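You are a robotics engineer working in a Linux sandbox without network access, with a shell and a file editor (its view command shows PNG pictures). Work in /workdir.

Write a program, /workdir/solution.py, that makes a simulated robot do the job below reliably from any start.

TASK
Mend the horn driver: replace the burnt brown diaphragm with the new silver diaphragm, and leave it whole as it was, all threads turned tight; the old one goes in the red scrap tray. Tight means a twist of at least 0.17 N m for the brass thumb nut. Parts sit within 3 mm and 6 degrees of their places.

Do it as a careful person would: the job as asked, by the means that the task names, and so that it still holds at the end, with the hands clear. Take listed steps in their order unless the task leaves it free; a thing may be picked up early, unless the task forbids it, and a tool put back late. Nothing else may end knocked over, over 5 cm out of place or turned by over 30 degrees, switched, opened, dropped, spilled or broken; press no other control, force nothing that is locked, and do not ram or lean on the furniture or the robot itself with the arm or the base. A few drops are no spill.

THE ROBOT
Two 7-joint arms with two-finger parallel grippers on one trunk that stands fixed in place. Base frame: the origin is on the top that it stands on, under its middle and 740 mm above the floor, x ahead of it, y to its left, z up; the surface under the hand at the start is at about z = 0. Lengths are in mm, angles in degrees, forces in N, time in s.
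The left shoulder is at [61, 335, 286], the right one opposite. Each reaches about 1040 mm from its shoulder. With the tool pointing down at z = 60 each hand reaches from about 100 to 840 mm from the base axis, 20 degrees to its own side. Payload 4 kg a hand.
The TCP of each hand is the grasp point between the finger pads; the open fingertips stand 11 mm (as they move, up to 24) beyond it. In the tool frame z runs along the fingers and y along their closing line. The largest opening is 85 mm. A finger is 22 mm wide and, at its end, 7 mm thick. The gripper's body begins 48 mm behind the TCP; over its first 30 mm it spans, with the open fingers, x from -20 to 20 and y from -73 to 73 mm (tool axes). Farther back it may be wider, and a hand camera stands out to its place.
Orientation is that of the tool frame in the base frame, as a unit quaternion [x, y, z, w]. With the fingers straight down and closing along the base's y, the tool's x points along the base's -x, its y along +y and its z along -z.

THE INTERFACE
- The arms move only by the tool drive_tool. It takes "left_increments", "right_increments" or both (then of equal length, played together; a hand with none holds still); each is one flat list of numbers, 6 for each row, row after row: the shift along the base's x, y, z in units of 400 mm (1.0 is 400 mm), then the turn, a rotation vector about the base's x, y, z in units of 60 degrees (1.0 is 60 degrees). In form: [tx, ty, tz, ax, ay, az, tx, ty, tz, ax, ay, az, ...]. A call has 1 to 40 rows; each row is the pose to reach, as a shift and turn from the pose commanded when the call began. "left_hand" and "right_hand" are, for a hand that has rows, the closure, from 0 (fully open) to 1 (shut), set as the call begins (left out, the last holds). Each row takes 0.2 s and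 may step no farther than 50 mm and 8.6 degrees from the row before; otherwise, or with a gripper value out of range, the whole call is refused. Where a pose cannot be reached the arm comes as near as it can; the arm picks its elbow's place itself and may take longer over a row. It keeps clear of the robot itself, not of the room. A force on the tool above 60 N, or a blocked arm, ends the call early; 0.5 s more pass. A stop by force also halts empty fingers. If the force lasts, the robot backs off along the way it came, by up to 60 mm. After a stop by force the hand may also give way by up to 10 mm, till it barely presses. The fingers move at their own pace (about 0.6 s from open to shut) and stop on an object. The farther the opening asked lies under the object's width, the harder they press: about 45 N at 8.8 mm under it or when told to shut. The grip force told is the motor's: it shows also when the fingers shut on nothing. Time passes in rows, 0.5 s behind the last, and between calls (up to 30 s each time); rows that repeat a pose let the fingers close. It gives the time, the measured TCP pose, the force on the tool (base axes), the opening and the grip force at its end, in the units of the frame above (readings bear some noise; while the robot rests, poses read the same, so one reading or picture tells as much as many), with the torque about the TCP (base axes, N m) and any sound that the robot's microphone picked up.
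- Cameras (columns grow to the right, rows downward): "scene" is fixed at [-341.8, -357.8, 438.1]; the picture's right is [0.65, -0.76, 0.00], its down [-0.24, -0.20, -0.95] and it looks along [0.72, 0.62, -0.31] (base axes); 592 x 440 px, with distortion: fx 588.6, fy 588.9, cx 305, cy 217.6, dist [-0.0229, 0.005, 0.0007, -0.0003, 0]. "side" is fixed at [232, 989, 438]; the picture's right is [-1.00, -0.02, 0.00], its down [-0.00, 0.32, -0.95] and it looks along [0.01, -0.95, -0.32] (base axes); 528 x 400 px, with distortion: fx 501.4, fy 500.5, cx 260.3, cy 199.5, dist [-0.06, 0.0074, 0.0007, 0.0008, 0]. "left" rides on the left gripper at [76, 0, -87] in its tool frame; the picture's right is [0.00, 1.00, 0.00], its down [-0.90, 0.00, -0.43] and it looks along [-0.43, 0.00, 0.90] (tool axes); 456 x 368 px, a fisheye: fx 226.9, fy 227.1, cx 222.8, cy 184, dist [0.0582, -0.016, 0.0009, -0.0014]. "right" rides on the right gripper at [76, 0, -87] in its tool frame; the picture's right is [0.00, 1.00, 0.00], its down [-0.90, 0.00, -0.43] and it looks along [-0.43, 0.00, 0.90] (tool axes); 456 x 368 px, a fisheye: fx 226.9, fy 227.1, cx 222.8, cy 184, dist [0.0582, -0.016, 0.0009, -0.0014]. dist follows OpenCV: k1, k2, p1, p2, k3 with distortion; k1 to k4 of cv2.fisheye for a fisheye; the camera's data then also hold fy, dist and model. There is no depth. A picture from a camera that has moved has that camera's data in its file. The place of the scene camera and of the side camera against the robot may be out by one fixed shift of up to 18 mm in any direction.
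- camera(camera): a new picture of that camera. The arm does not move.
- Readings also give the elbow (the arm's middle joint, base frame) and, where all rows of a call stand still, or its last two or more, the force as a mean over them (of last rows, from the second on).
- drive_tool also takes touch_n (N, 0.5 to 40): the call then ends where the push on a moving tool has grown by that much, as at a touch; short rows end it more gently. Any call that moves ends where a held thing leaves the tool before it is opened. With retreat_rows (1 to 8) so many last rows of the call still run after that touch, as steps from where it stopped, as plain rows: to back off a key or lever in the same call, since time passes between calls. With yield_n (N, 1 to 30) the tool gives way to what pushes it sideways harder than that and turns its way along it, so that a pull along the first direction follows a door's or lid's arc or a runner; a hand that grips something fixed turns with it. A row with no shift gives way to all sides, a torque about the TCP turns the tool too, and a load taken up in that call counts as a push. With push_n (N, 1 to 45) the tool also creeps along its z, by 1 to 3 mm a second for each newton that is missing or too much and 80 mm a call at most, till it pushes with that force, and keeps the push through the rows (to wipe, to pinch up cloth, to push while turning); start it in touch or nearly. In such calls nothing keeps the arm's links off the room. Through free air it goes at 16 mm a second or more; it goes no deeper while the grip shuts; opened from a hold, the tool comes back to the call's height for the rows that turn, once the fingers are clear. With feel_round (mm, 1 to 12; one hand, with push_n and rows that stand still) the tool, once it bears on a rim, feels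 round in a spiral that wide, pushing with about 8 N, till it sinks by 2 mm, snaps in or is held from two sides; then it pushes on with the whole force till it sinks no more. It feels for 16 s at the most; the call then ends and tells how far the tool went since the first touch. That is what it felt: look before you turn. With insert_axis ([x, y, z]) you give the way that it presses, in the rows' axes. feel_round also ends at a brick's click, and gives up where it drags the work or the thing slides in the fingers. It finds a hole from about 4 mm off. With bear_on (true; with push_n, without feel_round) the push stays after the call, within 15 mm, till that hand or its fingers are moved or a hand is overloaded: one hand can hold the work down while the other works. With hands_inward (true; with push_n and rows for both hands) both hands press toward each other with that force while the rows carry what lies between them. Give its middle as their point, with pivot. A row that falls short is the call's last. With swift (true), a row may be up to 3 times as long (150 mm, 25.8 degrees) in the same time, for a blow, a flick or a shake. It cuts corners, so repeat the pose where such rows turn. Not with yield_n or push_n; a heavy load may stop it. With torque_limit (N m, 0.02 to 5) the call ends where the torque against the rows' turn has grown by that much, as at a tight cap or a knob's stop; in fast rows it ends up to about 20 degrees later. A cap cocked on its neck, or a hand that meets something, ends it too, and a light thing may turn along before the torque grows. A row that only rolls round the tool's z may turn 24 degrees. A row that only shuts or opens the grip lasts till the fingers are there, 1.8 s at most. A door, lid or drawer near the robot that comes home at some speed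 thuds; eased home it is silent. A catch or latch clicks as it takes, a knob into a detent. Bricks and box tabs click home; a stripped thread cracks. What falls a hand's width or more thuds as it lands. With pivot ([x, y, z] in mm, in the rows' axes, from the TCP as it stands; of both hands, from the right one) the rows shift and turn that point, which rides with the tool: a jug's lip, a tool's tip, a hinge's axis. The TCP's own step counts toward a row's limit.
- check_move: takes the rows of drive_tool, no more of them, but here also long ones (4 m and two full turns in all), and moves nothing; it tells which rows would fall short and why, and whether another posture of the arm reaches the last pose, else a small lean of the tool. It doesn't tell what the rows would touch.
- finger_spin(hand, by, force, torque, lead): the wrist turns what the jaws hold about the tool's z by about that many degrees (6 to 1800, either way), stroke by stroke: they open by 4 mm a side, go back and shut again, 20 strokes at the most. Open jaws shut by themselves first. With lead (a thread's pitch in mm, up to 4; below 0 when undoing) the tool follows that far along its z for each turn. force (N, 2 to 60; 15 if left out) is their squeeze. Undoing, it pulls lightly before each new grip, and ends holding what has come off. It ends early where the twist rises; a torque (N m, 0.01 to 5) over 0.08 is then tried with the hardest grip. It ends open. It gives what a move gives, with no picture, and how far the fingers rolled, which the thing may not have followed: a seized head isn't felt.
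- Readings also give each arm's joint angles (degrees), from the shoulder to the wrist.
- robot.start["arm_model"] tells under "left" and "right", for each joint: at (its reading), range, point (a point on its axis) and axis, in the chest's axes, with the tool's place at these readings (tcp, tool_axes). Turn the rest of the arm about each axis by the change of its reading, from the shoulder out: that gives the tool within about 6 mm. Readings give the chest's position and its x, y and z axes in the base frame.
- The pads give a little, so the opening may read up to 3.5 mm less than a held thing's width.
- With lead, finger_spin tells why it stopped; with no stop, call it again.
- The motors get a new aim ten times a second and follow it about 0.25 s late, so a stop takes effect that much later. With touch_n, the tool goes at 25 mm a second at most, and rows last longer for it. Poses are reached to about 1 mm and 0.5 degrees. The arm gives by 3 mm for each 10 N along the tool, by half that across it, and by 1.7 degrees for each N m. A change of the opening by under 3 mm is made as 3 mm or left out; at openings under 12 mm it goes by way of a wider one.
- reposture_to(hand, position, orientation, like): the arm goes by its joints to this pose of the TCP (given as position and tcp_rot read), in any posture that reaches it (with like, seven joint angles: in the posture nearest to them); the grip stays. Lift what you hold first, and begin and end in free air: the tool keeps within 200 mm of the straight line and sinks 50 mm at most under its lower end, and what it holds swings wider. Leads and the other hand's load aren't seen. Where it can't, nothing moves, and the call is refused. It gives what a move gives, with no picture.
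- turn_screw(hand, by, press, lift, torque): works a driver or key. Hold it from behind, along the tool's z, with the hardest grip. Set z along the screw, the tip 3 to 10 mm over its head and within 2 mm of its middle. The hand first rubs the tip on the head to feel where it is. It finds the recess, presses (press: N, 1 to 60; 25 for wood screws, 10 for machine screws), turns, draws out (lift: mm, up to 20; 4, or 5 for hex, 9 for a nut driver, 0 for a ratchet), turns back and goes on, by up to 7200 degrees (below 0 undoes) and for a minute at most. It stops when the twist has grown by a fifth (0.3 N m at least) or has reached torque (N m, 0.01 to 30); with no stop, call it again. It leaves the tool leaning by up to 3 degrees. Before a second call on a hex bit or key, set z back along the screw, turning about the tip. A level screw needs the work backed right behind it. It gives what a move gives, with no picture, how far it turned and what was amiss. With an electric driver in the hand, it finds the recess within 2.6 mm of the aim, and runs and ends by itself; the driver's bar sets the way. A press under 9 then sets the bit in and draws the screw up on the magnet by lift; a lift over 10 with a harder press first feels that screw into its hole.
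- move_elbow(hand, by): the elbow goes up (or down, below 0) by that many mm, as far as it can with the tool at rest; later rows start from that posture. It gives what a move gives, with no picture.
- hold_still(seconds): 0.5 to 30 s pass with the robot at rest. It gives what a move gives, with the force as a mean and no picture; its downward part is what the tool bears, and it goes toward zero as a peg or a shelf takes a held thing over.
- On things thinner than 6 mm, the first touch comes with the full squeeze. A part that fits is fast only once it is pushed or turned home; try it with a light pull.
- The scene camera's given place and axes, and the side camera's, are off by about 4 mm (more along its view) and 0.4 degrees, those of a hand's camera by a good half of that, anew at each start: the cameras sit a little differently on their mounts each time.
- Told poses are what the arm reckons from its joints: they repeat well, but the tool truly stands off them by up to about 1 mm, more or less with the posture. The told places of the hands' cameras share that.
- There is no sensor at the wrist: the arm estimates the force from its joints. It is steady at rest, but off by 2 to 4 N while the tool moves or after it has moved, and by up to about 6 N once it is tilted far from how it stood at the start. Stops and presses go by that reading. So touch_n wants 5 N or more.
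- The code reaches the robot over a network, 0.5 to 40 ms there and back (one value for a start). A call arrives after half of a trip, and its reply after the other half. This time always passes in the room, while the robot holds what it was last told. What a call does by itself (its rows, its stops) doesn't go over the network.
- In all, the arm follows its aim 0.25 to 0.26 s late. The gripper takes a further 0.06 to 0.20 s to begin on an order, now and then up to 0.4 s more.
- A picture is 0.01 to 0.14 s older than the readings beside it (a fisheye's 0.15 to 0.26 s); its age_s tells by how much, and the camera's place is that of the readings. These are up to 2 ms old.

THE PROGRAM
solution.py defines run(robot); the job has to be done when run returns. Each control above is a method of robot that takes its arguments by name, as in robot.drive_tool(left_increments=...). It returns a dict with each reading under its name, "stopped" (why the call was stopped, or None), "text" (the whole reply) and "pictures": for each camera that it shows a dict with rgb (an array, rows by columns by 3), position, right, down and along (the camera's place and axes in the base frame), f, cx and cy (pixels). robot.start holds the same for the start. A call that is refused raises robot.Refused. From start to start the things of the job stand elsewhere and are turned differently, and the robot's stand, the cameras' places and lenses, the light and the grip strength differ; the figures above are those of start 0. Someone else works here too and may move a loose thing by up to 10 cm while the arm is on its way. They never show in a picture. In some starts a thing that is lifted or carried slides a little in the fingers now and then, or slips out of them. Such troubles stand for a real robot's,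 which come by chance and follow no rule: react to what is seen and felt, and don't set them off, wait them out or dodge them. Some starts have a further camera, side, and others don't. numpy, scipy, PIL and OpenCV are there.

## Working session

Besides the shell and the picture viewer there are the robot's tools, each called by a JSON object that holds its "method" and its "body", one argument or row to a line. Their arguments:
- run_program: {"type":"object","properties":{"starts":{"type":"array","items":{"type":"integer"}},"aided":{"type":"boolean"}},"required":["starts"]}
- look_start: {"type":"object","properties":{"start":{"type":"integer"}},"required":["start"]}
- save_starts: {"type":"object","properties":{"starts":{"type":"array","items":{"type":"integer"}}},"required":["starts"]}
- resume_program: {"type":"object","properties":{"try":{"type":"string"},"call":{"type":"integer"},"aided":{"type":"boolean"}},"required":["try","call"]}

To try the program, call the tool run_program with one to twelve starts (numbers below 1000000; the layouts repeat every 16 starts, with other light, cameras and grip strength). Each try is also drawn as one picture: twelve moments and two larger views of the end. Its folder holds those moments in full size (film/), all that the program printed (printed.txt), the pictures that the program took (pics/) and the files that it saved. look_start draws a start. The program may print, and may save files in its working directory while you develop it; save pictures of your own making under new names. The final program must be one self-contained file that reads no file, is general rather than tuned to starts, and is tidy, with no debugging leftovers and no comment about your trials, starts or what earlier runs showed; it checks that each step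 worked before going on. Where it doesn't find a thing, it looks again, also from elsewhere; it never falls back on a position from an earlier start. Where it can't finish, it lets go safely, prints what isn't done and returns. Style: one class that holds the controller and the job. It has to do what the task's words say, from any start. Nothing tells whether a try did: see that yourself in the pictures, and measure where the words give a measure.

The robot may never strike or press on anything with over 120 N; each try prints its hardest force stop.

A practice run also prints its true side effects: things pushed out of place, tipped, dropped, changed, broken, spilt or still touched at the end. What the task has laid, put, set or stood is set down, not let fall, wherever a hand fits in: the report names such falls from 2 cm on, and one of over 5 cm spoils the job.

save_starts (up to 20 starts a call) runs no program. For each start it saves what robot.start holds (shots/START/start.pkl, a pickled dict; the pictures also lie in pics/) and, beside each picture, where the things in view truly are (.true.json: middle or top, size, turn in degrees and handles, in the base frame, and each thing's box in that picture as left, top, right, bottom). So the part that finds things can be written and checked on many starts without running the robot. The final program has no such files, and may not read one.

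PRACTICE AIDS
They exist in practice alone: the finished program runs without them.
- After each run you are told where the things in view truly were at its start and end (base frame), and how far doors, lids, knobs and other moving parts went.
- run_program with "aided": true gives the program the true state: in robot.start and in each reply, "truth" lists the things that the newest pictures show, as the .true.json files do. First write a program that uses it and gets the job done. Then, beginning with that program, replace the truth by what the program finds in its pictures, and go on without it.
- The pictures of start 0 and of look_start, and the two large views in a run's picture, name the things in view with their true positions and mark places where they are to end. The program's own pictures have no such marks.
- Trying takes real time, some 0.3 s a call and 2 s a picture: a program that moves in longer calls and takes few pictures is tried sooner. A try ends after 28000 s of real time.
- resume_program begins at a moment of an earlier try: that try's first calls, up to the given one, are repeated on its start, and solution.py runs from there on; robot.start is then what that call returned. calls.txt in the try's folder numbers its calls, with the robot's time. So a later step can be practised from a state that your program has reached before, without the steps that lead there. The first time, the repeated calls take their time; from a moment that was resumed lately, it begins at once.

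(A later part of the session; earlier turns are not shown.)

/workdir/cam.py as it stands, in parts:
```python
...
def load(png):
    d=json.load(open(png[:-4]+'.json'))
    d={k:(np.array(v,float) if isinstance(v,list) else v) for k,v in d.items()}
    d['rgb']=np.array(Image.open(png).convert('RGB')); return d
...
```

```bash
cd /workdir; cat dev.py; cat cam.py; cat mont.py; cat solution.py
```

```text
import numpy as np, pickle, time
from scipy.spatial.transform import Rotation as Rot
def down(yaw, tilt=0.0):
    """tool pointing down; yaw 0: tool x along -x. tilt>0 leans tool z toward tool -x (away from camera)"""
    return Rot.from_euler('z',yaw,degrees=True)*Rot.from_quat([0,1,0,0])*Rot.from_euler('y',-tilt,degrees=True)
class Dev:
    def __init__(s,robot):
        s.r=robot; s.st=robot.start
        s.cmd={h:(np.array(s.st[h+'_position'],float),Rot.from_quat(s.st[h+'_tcp_rot'])) for h in('left','right')}
        s.n=0
    def show(s,tag,r,h):
        print(tag,'t',r['time_s'],'p',r[h+'_position'],'q',r[h+'_tcp_rot'],'F',r[h+'_wrist_force'],'T',r[h+'_torque'],'w',r[h+'_grip_width'],r[h+'_grasp_force'],'J',r[h+'_joint angles'],'stop',r['stopped'],list(r.get('pictures',{})))
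    def sync(s,h):
        s.cmd[h]=(np.array(s.st[h+'_position'],float),Rot.from_quat(s.st[h+'_tcp_rot']))
    def go(s,h,p=None,R=None,step=40,astep=8,hold=1,grip=None,tag='go',**kw):
        p0,R0=s.cmd[h]
        p=p0 if p is None else np.array(p,float); R=R0 if R is None else R
        d=p-p0; rv=(R*R0.inv()).as_rotvec(degrees=True)
        n=max(1,int(np.ceil(max(np.linalg.norm(d)/step,np.linalg.norm(rv)/astep))))
        if n+hold>40:
            s.go(h,p0+d/2,Rot.from_rotvec(rv/2,degrees=True)*R0,step,astep,0,grip,tag,**kw)
            return s.go(h,p,R,step,astep,hold,grip,tag,**kw)
        rows=[]
        for k in list(range(1,n+1))+[n]*hold: rows+=list(d*k/n/400)+list(rv*k/n/60)
        a={h+'_increments':[float(x) for x in rows]}
        if grip is not None: a[h+'_hand']=float(grip)
        t=time.time()
        s.st=s.r.drive_tool(**a,**kw)
        s.cmd[h]=(p,R)
        if s.st['stopped']: s.sync(h)
        s.show(tag,s.st,h)
        return s.st
    def pic(s,c,tag=''):
        r=s.r.camera(camera=c)
        pickle.dump(r,open(f'p_{s.n:03d}_{tag}.pkl','wb')); s.n+=1
        return r

class Kin:
    def __init__(s,start,h):
        m=start['arm_model'][h]; s.at=np.array(m['at']); s.rng=np.array(m['range'])
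        C=np.array(start['chest axes']).T; c=np.array(start['chest position'])
        s.pt=np.array(m['point'])@C.T+c; s.ax=np.array(m['axis'])@C.T; s.ax/=np.linalg.norm(s.ax,axis=1)[:,None]
        s.tcp=C@np.array(m['tcp'])+c; s.R0=C@np.array(m['tool_axes']).T
    def fk(s,q):
        R=np.eye(3); t=np.zeros(3); P=[];A=[]
        for i in range(7):
            P.append(R@s.pt[i]+t); A.append(R@s.ax[i])
            Ri=Rot.from_rotvec(s.ax[i]*np.radians(q[i]-s.at[i])).as_matrix()
            t=t+R@(s.pt[i]-Ri@s.pt[i]); R=R@Ri
        return R@s.tcp+t,Rot.from_matrix(R@s.R0),np.array(P),np.array(A)
    def ik(s,p,R,q0,j3=0.):
        q=np.array(q0,float); q[2]=j3; free=[0,1,3,4,5,6]
        for it in range(60):
            tp,tR,P,A=s.fk(q)
            e=np.r_[np.array(p)-tp,300*(R*tR.inv()).as_rotvec()]
            if np.linalg.norm(e)<0.01: return q
            J=np.vstack([np.cross(A,tp-P).T,300*A.T])[:,free]
            dq=np.degrees(J.T@np.linalg.solve(J@J.T+25*np.eye(6),e))
            q[free]+=dq*min(1,25/np.abs(dq).max())
        return None
def tip(w): return 24-(57.15-np.sqrt(57.15**2-max(w/2-5,0)**2))*0.93
def clo(w): return float(np.clip(1-w/85,0,1))
def short(r,h): return '\n'.join(l for l in r['text'].split('\n') if not l.startswith(('left' if h=='right' else 'right','chest')))
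def tr(r,*names): return [(t['name'][:12],t.get('centre'),t['yaw'],t.get('tilt')) for t in r['truth'] if any(n in t['name'] for n in names)]
def repost(d,h,q):
    k=Kin(d.k0,h); p,R,_,_=k.fk(q)
    t=time.time()
    d.st=d.r.reposture_to(hand=h,position=[float(x) for x in p],orientation=[float(x) for x in R.as_quat()],like=[float(x) for x in q]); d.sync(h)
    d.show(f'repost {np.round(q)} {np.round(p,1)} {time.time()-t:.1f}s',d.st,h)
def roll(d,h,deg,dz=0,grip=None,pre=0,**kw):
    """roll about the tool z"""
    p0,R0=d.cmd[h]; z=R0.apply([0,0,1]); n=int(np.ceil(abs(deg)/23.9)); rows=[0.]*6*pre
    for k in range(1,n+1): rows+=list(z*dz*k/n/400)+list(z*deg*k/n/60)
    a={h+'_increments':[float(x) for x in rows]}
    if grip is not None: a[h+'_hand']=grip
    t=time.time()
    d.st=d.r.drive_tool(**a,**kw)
    d.cmd[h]=(p0+z*dz,R0*Rot.from_euler('z',deg,degrees=True))
    d.show(f'roll {deg} {time.time()-t:.1f}s',d.st,h)
    if d.st['stopped']: d.sync(h)
    return d.st
def uv(a): return np.array([np.cos(np.radians(a)),np.sin(np.radians(a))])
def toolyaw(R):
    y=R.apply([0,1,0]); return np.degrees(np.arctan2(-y[0],y[1]))
def wrap(a): return (a+180)%360-180
def turn_to(d,h,yaw,z=None):
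    """turn to yaw, keeping J7 in range"""
    cur=toolyaw(d.cmd[h][1]); j7=d.st[h+'_joint angles'][6]; s=1 if h=='right' else -1
    best=min((wrap(yaw-cur)+k*360 for k in(-1,0,1)),key=lambda a:abs(j7+s*a*0.8))
    if abs(best)>1: roll(d,h,-best)
    d.go(h,R=down(yaw),hold=0)
def truth(r,name): return [t for t in r['truth'] if name in t['name'] and 'centre' in t]
def pick(d,h,c,yaw,w,ztip,sq,tag,up=150):
    d.go(h,[*d.cmd[h][0][:2],up]); turn_to(d,h,yaw)
    d.go(h,[*c,up],grip=clo(w+12)); d.go(h,[*c,ztip+tip(w)+15]); d.go(h,[*c,ztip+tip(w)],step=5)
    d.go(h,grip=clo(w-sq),hold=2,tag='grip '+tag); d.pic(h,tag+'grip')
    d.go(h,[*c,ztip+tip(w)+30],step=4); d.go(h,[*c,up]); r=d.pic(h,tag+'held'); print(tr(r,''))
def put(d,h,g,yaw,w,ztip,tag,up=150,free=12):
    turn_to(d,h,yaw)
    d.go(h,[*g,up]); d.go(h,[*g,ztip+tip(w)+free]); d.pic(h,tag+'over'); d.go(h,[*g,ztip+tip(w)-4],step=3,touch_n=6,tag='set '+tag)
    d.go(h,grip=clo(w+12),hold=1); d.go(h,[*g,ztip+tip(w)+45],step=20); r=d.pic(h,tag+'set'); print(tr(r,''))
    d.go(h,[*g,up])
import numpy as np, cv2, json, pickle
from PIL import Image
def load(png):
    d=json.load(open(png[:-4]+'.json'))
    d={k:(np.array(v,float) if isinstance(v,list) else v) for k,v in d.items()}
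    d['rgb']=np.array(Image.open(png).convert('RGB')); return d
def project(c,P):
    P=np.asarray(P,float); A=np.stack([c['right'],c['down'],c['along']])
    q=(P-c['position'])@A.T; x,y,z=q[...,0],q[...,1],q[...,2]; k=c['dist']
    if c['model']=='fisheye':
        r=np.hypot(x,y)+1e-9; t=np.arctan2(r,z); t2=t*t
        s=t*(1+t2*(k[0]+t2*(k[1]+t2*(k[2]+t2*k[3]))))/r; u,v=x*s,y*s; ok=t<1.15
    else:
        ok=z>1; z=np.maximum(z,1); x=x/z;y=y/z;r2=x*x+y*y; ok&=r2<1.2; s=1+r2*(k[0]+r2*(k[1]+r2*k[4]))
        u=x*s+2*k[2]*x*y+k[3]*(r2+2*x*x); v=y*s+k[2]*(r2+2*y*y)+2*k[3]*x*y
    return np.where(ok[...,None],np.stack([c['cx']+c['f']*u,c['cy']+c['fy']*v],-1),-99.)
def ortho(c,x0,x1,y0,y1,z,res):
    """image with columns = +x, rows = -y (seen from above)"""
    X,Y=np.meshgrid(np.arange(x0,x1,res),np.arange(y1,y0,-res))
    uv=project(c,np.stack([X,Y,np.full_like(X,z,dtype=float)],-1)).astype(np.float32)
    return cv2.remap(c['rgb'],uv[...,0],uv[...,1],cv2.INTER_CUBIC)
import sys
from PIL import Image, ImageDraw
def mont(files,out='/tmp/m.png',scale=2,cols=2,crop=None):
    ims=[Image.open(f).convert('RGB') for f in files]
    if crop: ims=[i.crop(crop) for i in ims]
    ims=[i.resize((int(i.width*scale),int(i.height*scale)),Image.BICUBIC) for i in ims]
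    w=max(i.width for i in ims);h=max(i.height for i in ims)
    M=Image.new('RGB',(w*min(cols,len(ims)),h*((len(ims)+cols-1)//cols)))
    for k,i in enumerate(ims):
        ImageDraw.Draw(i).text((3,3),files[k].split('/')[-1],fill=(255,255,0))
        M.paste(i,((k%cols)*w,(k//cols)*h))
    M.save(out)
if __name__=='__main__':
    a=sys.argv[1:]
    crop=None
    if a[2].count(',')==3: crop=tuple(map(int,a.pop(2).split(',')))
    mont(a[2:],scale=float(a[0]),cols=int(a[1]),crop=crop)
import sys,os,time,pickle
sys.path.insert(0,'/workdir')
from dev import *
def run(robot):
    k0=pickle.load(open('/workdir/shots/10/start.pkl','rb'))
    robot.start=robot.hold_still(seconds=0.5)
    d=Dev(robot); d.k0=k0; h='right'; d.show=lambda *a:None
    n=np.array([578.0,-91.7])
    def rep(tag):
        r=d.pic(h); s=d.st
        nut=[t for t in truth(r,'nut') if t['centre'][2]>50][0]; m=truth(r,'magnet')[0]
        print(tag,'Tz',s[h+'_torque'][2],'yaw %.1f'%toolyaw(Rot.from_quat(s[h+'_tcp_rot'])),'grip',s[h+'_grasp_force'],'nut',nut['centre'][2],nut['yaw'],'mag',m['centre'][:2],m['yaw'],s['stopped'])
    d.go(h,[*n,110],down(toolyaw(d.cmd[h][1])),step=3)
    roll(d,h,-270); rep('back')
    d.go(h,grip=clo(19.5),hold=2); rep('grip light')
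    for k in range(14):
        roll(d,h,15); rep('light')
    d.go(h,grip=clo(32),hold=2); rep('open')
    roll(d,h,-200); rep('back')
    d.go(h,grip=clo(19.5),hold=2); rep('grip light')
    for k in range(4):
        roll(d,h,15); rep('light')
    for k in range(6):
        roll(d,h,-4); rep('undo light')
    d.go(h,grip=clo(32),hold=2); rep('open')
    d.go(h,grip=clo(10),hold=2); rep('grip hard')
    for k in range(8):
        roll(d,h,-4); rep('undo hard')
    roll(d,h,-40); rep('undo hard')
    d.go(h,grip=clo(32),hold=2); rep('open')
    r=robot.finger_spin(hand=h,by=360,force=15,lead=0.8,torque=0.3); d.st=r; d.sync(h); print(short(r,h)); rep('spin')
    r=robot.finger_spin(hand=h,by=90,force=15,lead=0.8,torque=0.3); d.st=r; d.sync(h); print(short(r,h)); rep('spin')
    d.go(h,[*n,110],down(toolyaw(d.cmd[h][1])),step=3)
    roll(d,h,-100)
    d.go(h,grip=clo(10),hold=2); rep('grip hard')
    for k in range(16):
        roll(d,h,4); rep('tighten hard'); 
        if 'sound' in d.st['text'] or 'heard' in d.st['text']: print(short(d.st,h))
```

```bash
cd /workdir; for d in runs/*; do echo $d $(ls $d | wc -l); done; ls runs/006_start10 runs/007_start10 | head -100; ls shots/0 shots/0/pics; ls pics; python3 mont.py 1.5 2 start0/pics/000_scene.png start0/pics/000_side.png start0/pics/000_left.png start0/pics/000_right.png
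```

```text
runs/002_start2 15
runs/003_start2 9
runs/005_start10 10
runs/005_start2 10
runs/006_start10 36
runs/006_start14 4
runs/006_start17 36
runs/006_start2 36
runs/006_start27 36
runs/006_start31 36
runs/007_start10 24
runs/008_start10 23
runs/009_start10 64
runs/006_start10:
calls.txt
film.png
p_000_whole.pkl
p_001_whole.pkl
p_002_here.pkl
p_003_nut.pkl
p_004_nutoff.pkl
p_005_nutheld.pkl
p_006_nutset.pkl
p_007_here.pkl
p_008_nut.pkl
p_009_nutoff.pkl
p_010_nutheld.pkl
p_011_nutset.pkl
p_012_here.pkl
p_013_nut.pkl
p_014_nutoff.pkl
p_015_nutheld.pkl
p_016_nutset.pkl
p_017_here.pkl
p_018_nut.pkl
p_019_nutoff.pkl
p_020_nutheld.pkl
p_021_nutset.pkl
p_022_nonuts.pkl
p_023_nonuts.pkl
p_024_here.pkl
p_025_covergrip.pkl
p_026_coverheld.pkl
p_027_coverset.pkl
p_028_nocover.pkl
p_029_nocover.pkl
p_030_.pkl
p_031_.pkl
printed.txt
solution.py

runs/007_start10:
calls.txt
film.png
p_000_ringgrip.pkl
p_001_ringheld.pkl
p_002_ringover.pkl
p_003_ringset.pkl
p_004_noring.pkl
p_005_noring.pkl
p_006_oldgrip.pkl
p_007_oldheld.pkl
p_008_oldover.pkl
p_009_oldset.pkl
p_010_bare.pkl
p_011_bare.pkl
p_012_.pkl
p_013_padgrip.pkl
p_014_padheld.pkl
p_015_padover.pkl
p_016_padset.pkl
p_017_ringalone.pkl
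p_018_new.pkl
p_019_.pkl
printed.txt
solution.py
shots/0:
pics
start.pkl

shots/0/pics:
000_left.json
000_left.png
000_left.true.json
000_right.json
000_right.png
000_right.true.json
000_scene.json
000_scene.png
000_scene.true.json
000_side.json
000_side.png
000_side.true.json
```

View /tmp/m.png

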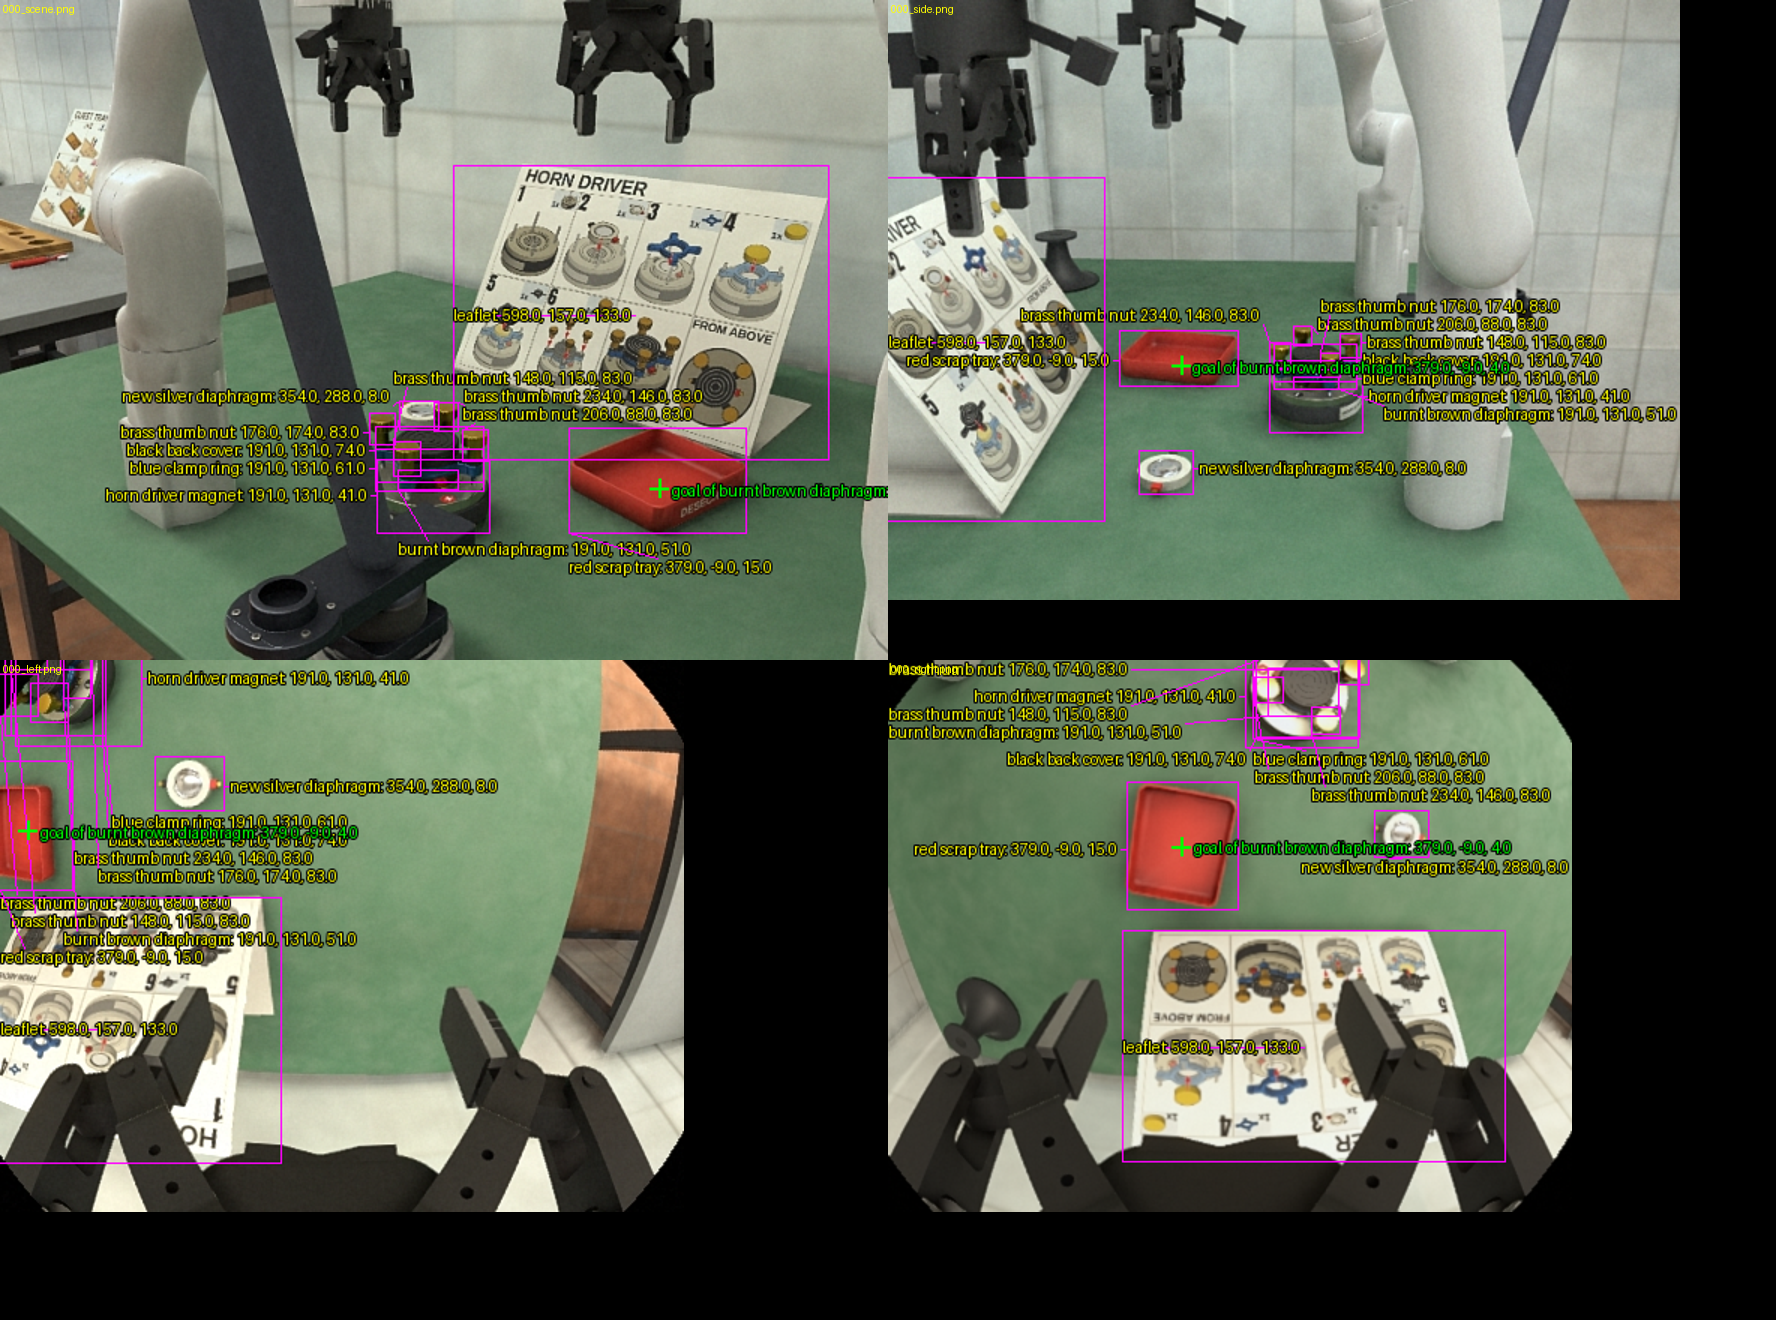

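```bash
cd /workdir; cat > pm.py <<'E'
import sys,pickle,numpy as np
from PIL import Image,ImageDraw
def pm(files,scale=1,cols=4,out='/tmp/m.png',crop=None):
    ims=[]
    for f in files:
        r=pickle.load(open(f,'rb'))
        for c,p in r['pictures'].items():
            i=Image.fromarray(np.asarray(p['rgb']).astype('uint8'))
            if crop: i=i.crop(crop)
            i=i.resize((int(i.width*scale),int(i.height*scale)),Image.BICUBIC)
            ImageDraw.Draw(i).text((3,3),'/'.join(f.split('/')[-2:]),fill=(255,255,0)); ims.append(i)
    w=max(i.width for i in ims);h=max(i.height for i in ims)
    M=Image.new('RGB',(w*min(cols,len(ims)),h*((len(ims)+cols-1)//cols)))
    for k,i in enumerate(ims): M.paste(i,((k%cols)*w,(k//cols)*h))
    M.save(out)
if __name__=='__main__':
    a=sys.argv[1:]; crop=None
    if a[2].count(',')==3: crop=tuple(map(int,a.pop(2).split(',')))
    pm(a[2:],float(a[0]),int(a[1]),crop=crop)
E
cd runs/006_start10; python3 ../../pm.py 1 4 p_000* p_001* p_003* p_004* p_005* p_006* p_021* p_022* p_023* p_025* p_026* p_027* p_028* p_029*; cp /tmp/m.png /tmp/m1.png; cd ../007_start10;  python3 ../../pm.py 1 4 p_00* p_010* p_011* p_013* p_014* p_017* p_018*
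```

```text
(no output)
```

View /tmp/m1.png

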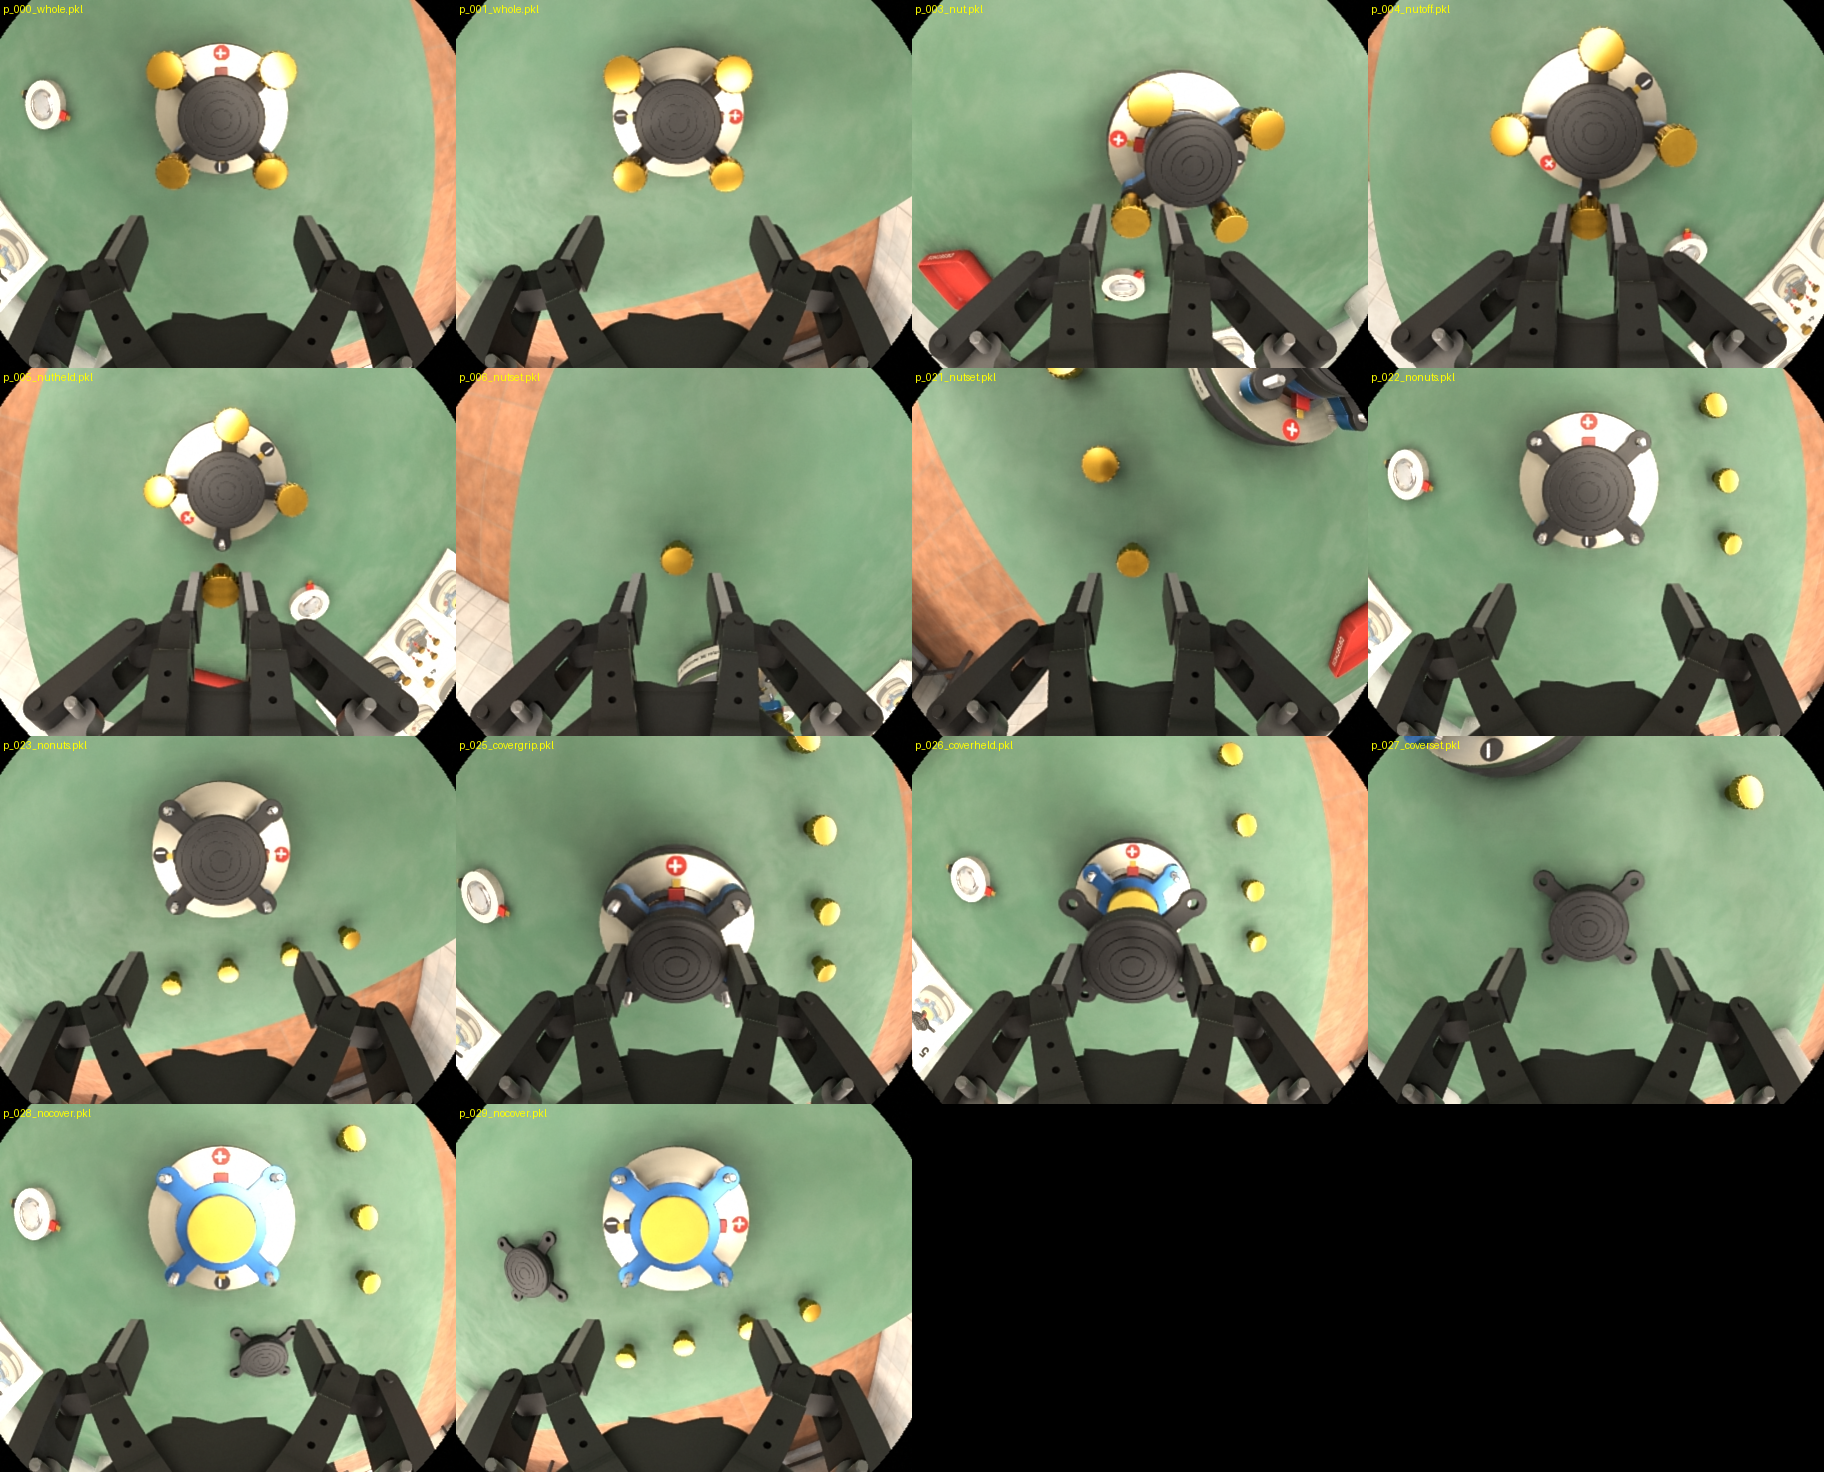

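View /tmp/m.png

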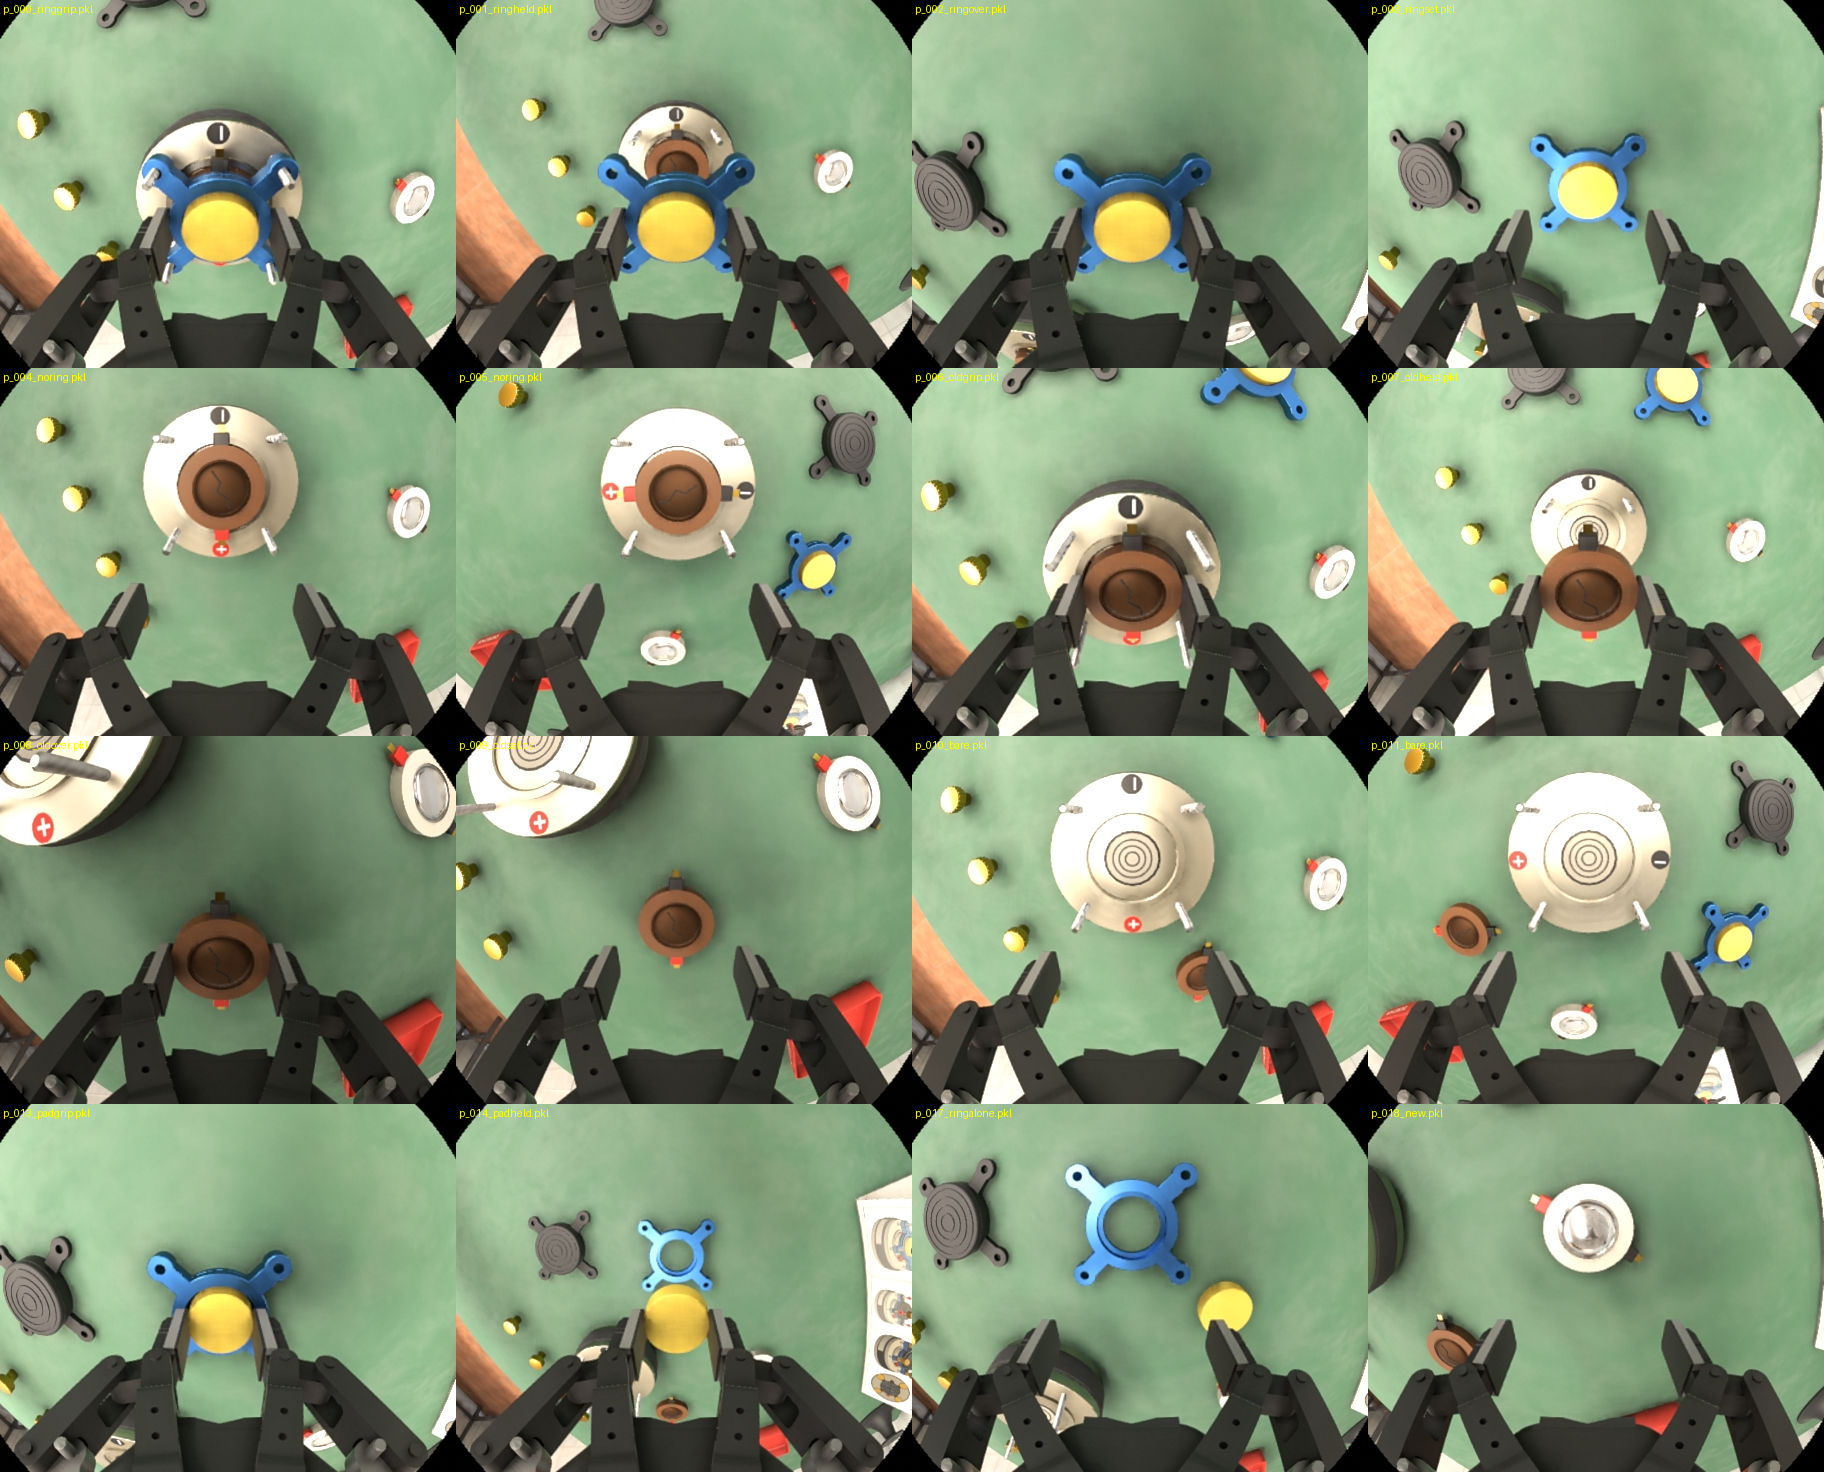

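```bash
cd /workdir; python3 mont.py 0.8 4 $(for i in $(seq 0 15); do echo shots/$i/pics/000_scene.png; done); python3 - <<'E'
import pickle,json
s=pickle.load(open('/workdir/shots/10/start.pkl','rb'))
for k,v in s.items():
    if k not in('pictures','text'): print(k,v)
print(s['text'])
for c,p in s['pictures'].items(): print(c,{k:v for k,v in p.items() if k!='rgb'})
print(open('/workdir/shots/10/pics/000_scene.true.json').read()[:1500])
E
```

```text
stopped None
time_s 0.0
left_position [435.4, 148.3, 284.9]
left_tcp_rot [-0.001, 1.0, 0.0, -0.001]
left_wrist_force [-0.1, 0.1, 0.0]
left_torque [-0.01, -0.03, 0.03]
left_grip_width 85.1
left_grasp_force 0.0
left_joint angles [-1.8, 20.5, -38.3, 90.3, 13.0, 73.8, 141.5]
left_elbow [203.0, 340.9, 680.8]
right_position [365.9, -277.8, 356.2]
right_tcp_rot [0.0, 1.0, -0.001, -0.001]
right_wrist_force [0.0, 0.0, 0.0]
right_torque [0.0, 0.0, 0.0]
right_grip_width 85.1
right_grasp_force 0.1
right_joint angles [115.7, -30.5, 69.9, 99.1, 28.4, 92.1, 132.4]
right_elbow [159.0, -513.0, 652.0]
chest position [-0.2, -0.0, 285.7]
chest axes [[1.0, 0.0003, 0.0], [-0.0003, 1.0, 0.0], [0.0, 0.0, 1.0]]
arm_model {'left': {'at': [-1.77, 20.51, -38.32, 90.34, 13.04, 73.78, 141.5], 'range': [[-175.0, 175.0], [-126.0, 126.0], [-175.0, 175.0], [2.0, 145.0], [-175.0, 175.0], [-117.0, 117.0], [-175.0, 175.0]], 'point': [[60.0, 330.0, -128.3], [59.8, 335.4, 0.0], [133.3, 344.0, 197.1], [203.4, 341.2, 395.5], [356.5, 211.6, 338.5], [436.0, 148.2, 308.7], [435.7, 148.1, 141.3]], 'axis': [[0.0, 0.0, -1.0], [-0.0309, 0.9995, 0.0], [0.3501, 0.0108, 0.9366], [0.5563, 0.8021, -0.2172], [0.7515, -0.5971, -0.2804], [0.622, 0.7831, -0.0006], [-0.0012, 0.0002, -1.0]], 'slides': [False, False, False, False, False, False, False], 'tcp': [435.5, 148.1, -0.8],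 'tool_axes': [[-1.0, -0.0007, 0.0012], [-0.0007, 1.0, 0.0002], [-0.0012, 0.0002, -1.0]]}, 'right': {'at': [115.69, -30.47, 69.93, 99.13, 28.44, 92.11, 132.37], 'range': [[-175.0, 175.0], [-126.0, 126.0], [-175.0, 175.0], [2.0, 145.0], [-175.0, 175.0], [-117.0, 117.0], [-175.0, 175.0]], 'point': [[60.0, -330.0, -128.3], [64.8, -327.7, 0.0], [116.8, -421.0, 181.4], [158.9, -513.5, 365.7], [295.2, -356.0, 376.1], [366.5, -277.7, 379.8], [366.1, -277.8, 212.3]], 'axis': [[0.0, 0.0, 1.0], [-0.9012, -0.4335, 0.0], [-0.2198, 0.4569, -0.8619], [-0.6602, 0.5808, 0.4762], [-0.6742, -0.7377, -0.035], [-0.7381, 0.6746, 0.0004], [0.0015, 0.0011, 1.0]], 'slides': [False, False, False, False, False, False, False], 'tcp': [365.9, -278.0, 70.3], 'tool_axes': [[-1.0, 0.0009, 0.0015], [0.0009, 1.0, -0.0011], [-0.0015, -0.0011, -1.0]]}}
time_s: 0.0
left_position: [435.4, 148.3, 284.9]
left_tcp_rot: [-0.001, 1.0, 0.0, -0.001]
left_wrist_force: [-0.1, 0.1, 0.0]
left_torque: [-0.01, -0.03, 0.03]
left_grip_width: 85.1
left_grasp_force: 0.0
left_joint angles: [-1.8, 20.5, -38.3, 90.3, 13.0, 73.8, 141.5]
left_elbow: [203.0, 340.9, 680.8]
right_position: [365.9, -277.8, 356.2]
right_tcp_rot: [0.0, 1.0, -0.001, -0.001]
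right_wrist_force: [0.0, 0.0, 0.0]
right_torque: [0.0, 0.0, 0.0]
right_grip_width: 85.1
right_grasp_force: 0.1
right_joint angles: [115.7, -30.5, 69.9, 99.1, 28.4, 92.1, 132.4]
right_elbow: [159.0, -513.0, 652.0]
chest position: [-0.2, -0.0, 285.7]
chest axes: [[1.0, 0.0003, 0.0], [-0.0003, 1.0, 0.0], [0.0, 0.0, 1.0]]
scene {'position': array([1417. , -277. ,  450.3]), 'right': array([0.2991, 0.9542, 0.    ]), 'down': array([ 0.3504, -0.1098, -0.9301]), 'along': array([-0.8876,  0.2782, -0.3672]), 'f': 545.7, 'cx': 305.0, 'cy': 217.6, 'fy': 546.1, 'dist': array([-0.0229,  0.005 ,  0.0007, -0.0003,  0.    ]), 'model': 'radial', 'age_s': 0.116}
right {'position': array([ 290.9, -277. ,  443.7]), 'right': array([ 1.4e-03,  1.0e+00, -5.0e-04]), 'down': array([ 0.9032, -0.0011,  0.4291]), 'along': array([ 0.4291, -0.001 , -0.9032]), 'f': 226.9, 'cx': 222.8, 'cy': 184.0, 'fy': 227.1, 'dist': array([ 0.0582, -0.016 ,  0.0009, -0.0014]), 'model': 'fisheye', 'age_s': 0.229}
left {'position': array([359.5, 148.9, 372.2]), 'right': array([0.e+00, 1.e+00, 7.e-04]), 'down': array([ 9.031e-01, -3.000e-04,  4.294e-01]), 'along': array([ 4.294e-01,  6.000e-04, -9.031e-01]), 'f': 226.9, 'cx': 222.8, 'cy': 184.0, 'fy': 227.1, 'dist': array([ 0.0582, -0.016 ,  0.0009, -0.0014]), 'model': 'fisheye', 'age_s': 0.2}
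side {'position': array([ -80.5, -897.6,  560. ]), 'right': array([ 0.7591, -0.651 ,  0.    ]), 'down': array([-0.2149, -0.2506, -0.9439]), 'along': array([ 0.6145,  0.7165, -0.3301]), 'f': 501.4, 'cx': 260.3, 'cy': 199.5, 'fy': 500.5, 'dist': array([-0.06  ,  0.0074,  0.0007,  0.0008,  0.    ]), 'model': 'radial', 'age_s': 0.115}
{"time_s": 0.0, "things": [{"name": "horn driver magnet", "centre": [537.0, -113.0, 41.0], "size": [115.0, 115.0, 81.0], "yaw": -17.0, "tilt": 0, "foot_top_z": [0.0, 81.0], "box": [218, 233, 282, 280]}, {"name": "new silver diaphragm", "centre": [615.0, 75.0, 8.0], "size": [72.0, 56.0, 15.0], "yaw": -138.0, "tilt": 0, "foot_top_z": [0.0, 15.0], "box": [344, 257, 387, 277]}, {"name": "blue clamp ring", "centre": [537.0, -113.0, 61.0], "size": [81.0, 81.0, 10.0], "yaw": -17.0, "tilt": 0, "foot_top_z": [56.0, 66.0], "box": [225, 230, 273, 248]}, {"name": "black back cover", "centre": [537.0, -113.0, 74.0], "size": [81.0, 81.0, 16.0], "yaw": -17.0, "tilt": 0, "foot_top_z": [66.0, 82.0], "box": [225, 218, 273, 242]}, {"name": "brass thumb nut", "centre": [578.0, -92.0, 83.0], "size": [22.0, 22.0, 25.0], "yaw": -17.0, "tilt": 0, "foot_top_z": [71.0, 96.0], "box": [260, 222, 274, 239]}, {"name": "brass thumb nut", "centre": [516.0, -73.0, 83.0], "size": [22.0, 22.0, 25.0], "yaw": -17.0, "tilt": 0, "foot_top_z": [71.0, 96.0], "box": [262, 208, 275, 223]}, {"name": "brass thumb nut", "centre": [497.0, -135.0, 83.0], "size": [22.0, 22.0, 25.0], "yaw": -17.0, "tilt": 0, "foot_top_z": [71.0, 96.0], "box": [225, 208, 239, 223]}, {"name": "brass thumb nut", "centre": [559.0, -154.0, 83.0], "size": [22.0, 22.0, 25.0], "yaw": -17.0, "tilt": 0, "foot_top_z": [71.0, 96.0], "box": [221, 222, 235, 239]}, {"name": "burnt brown diaphragm", "centre": [537.0, -113.0,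 51.0], "size": [72.0, 56.0, 15.0
```

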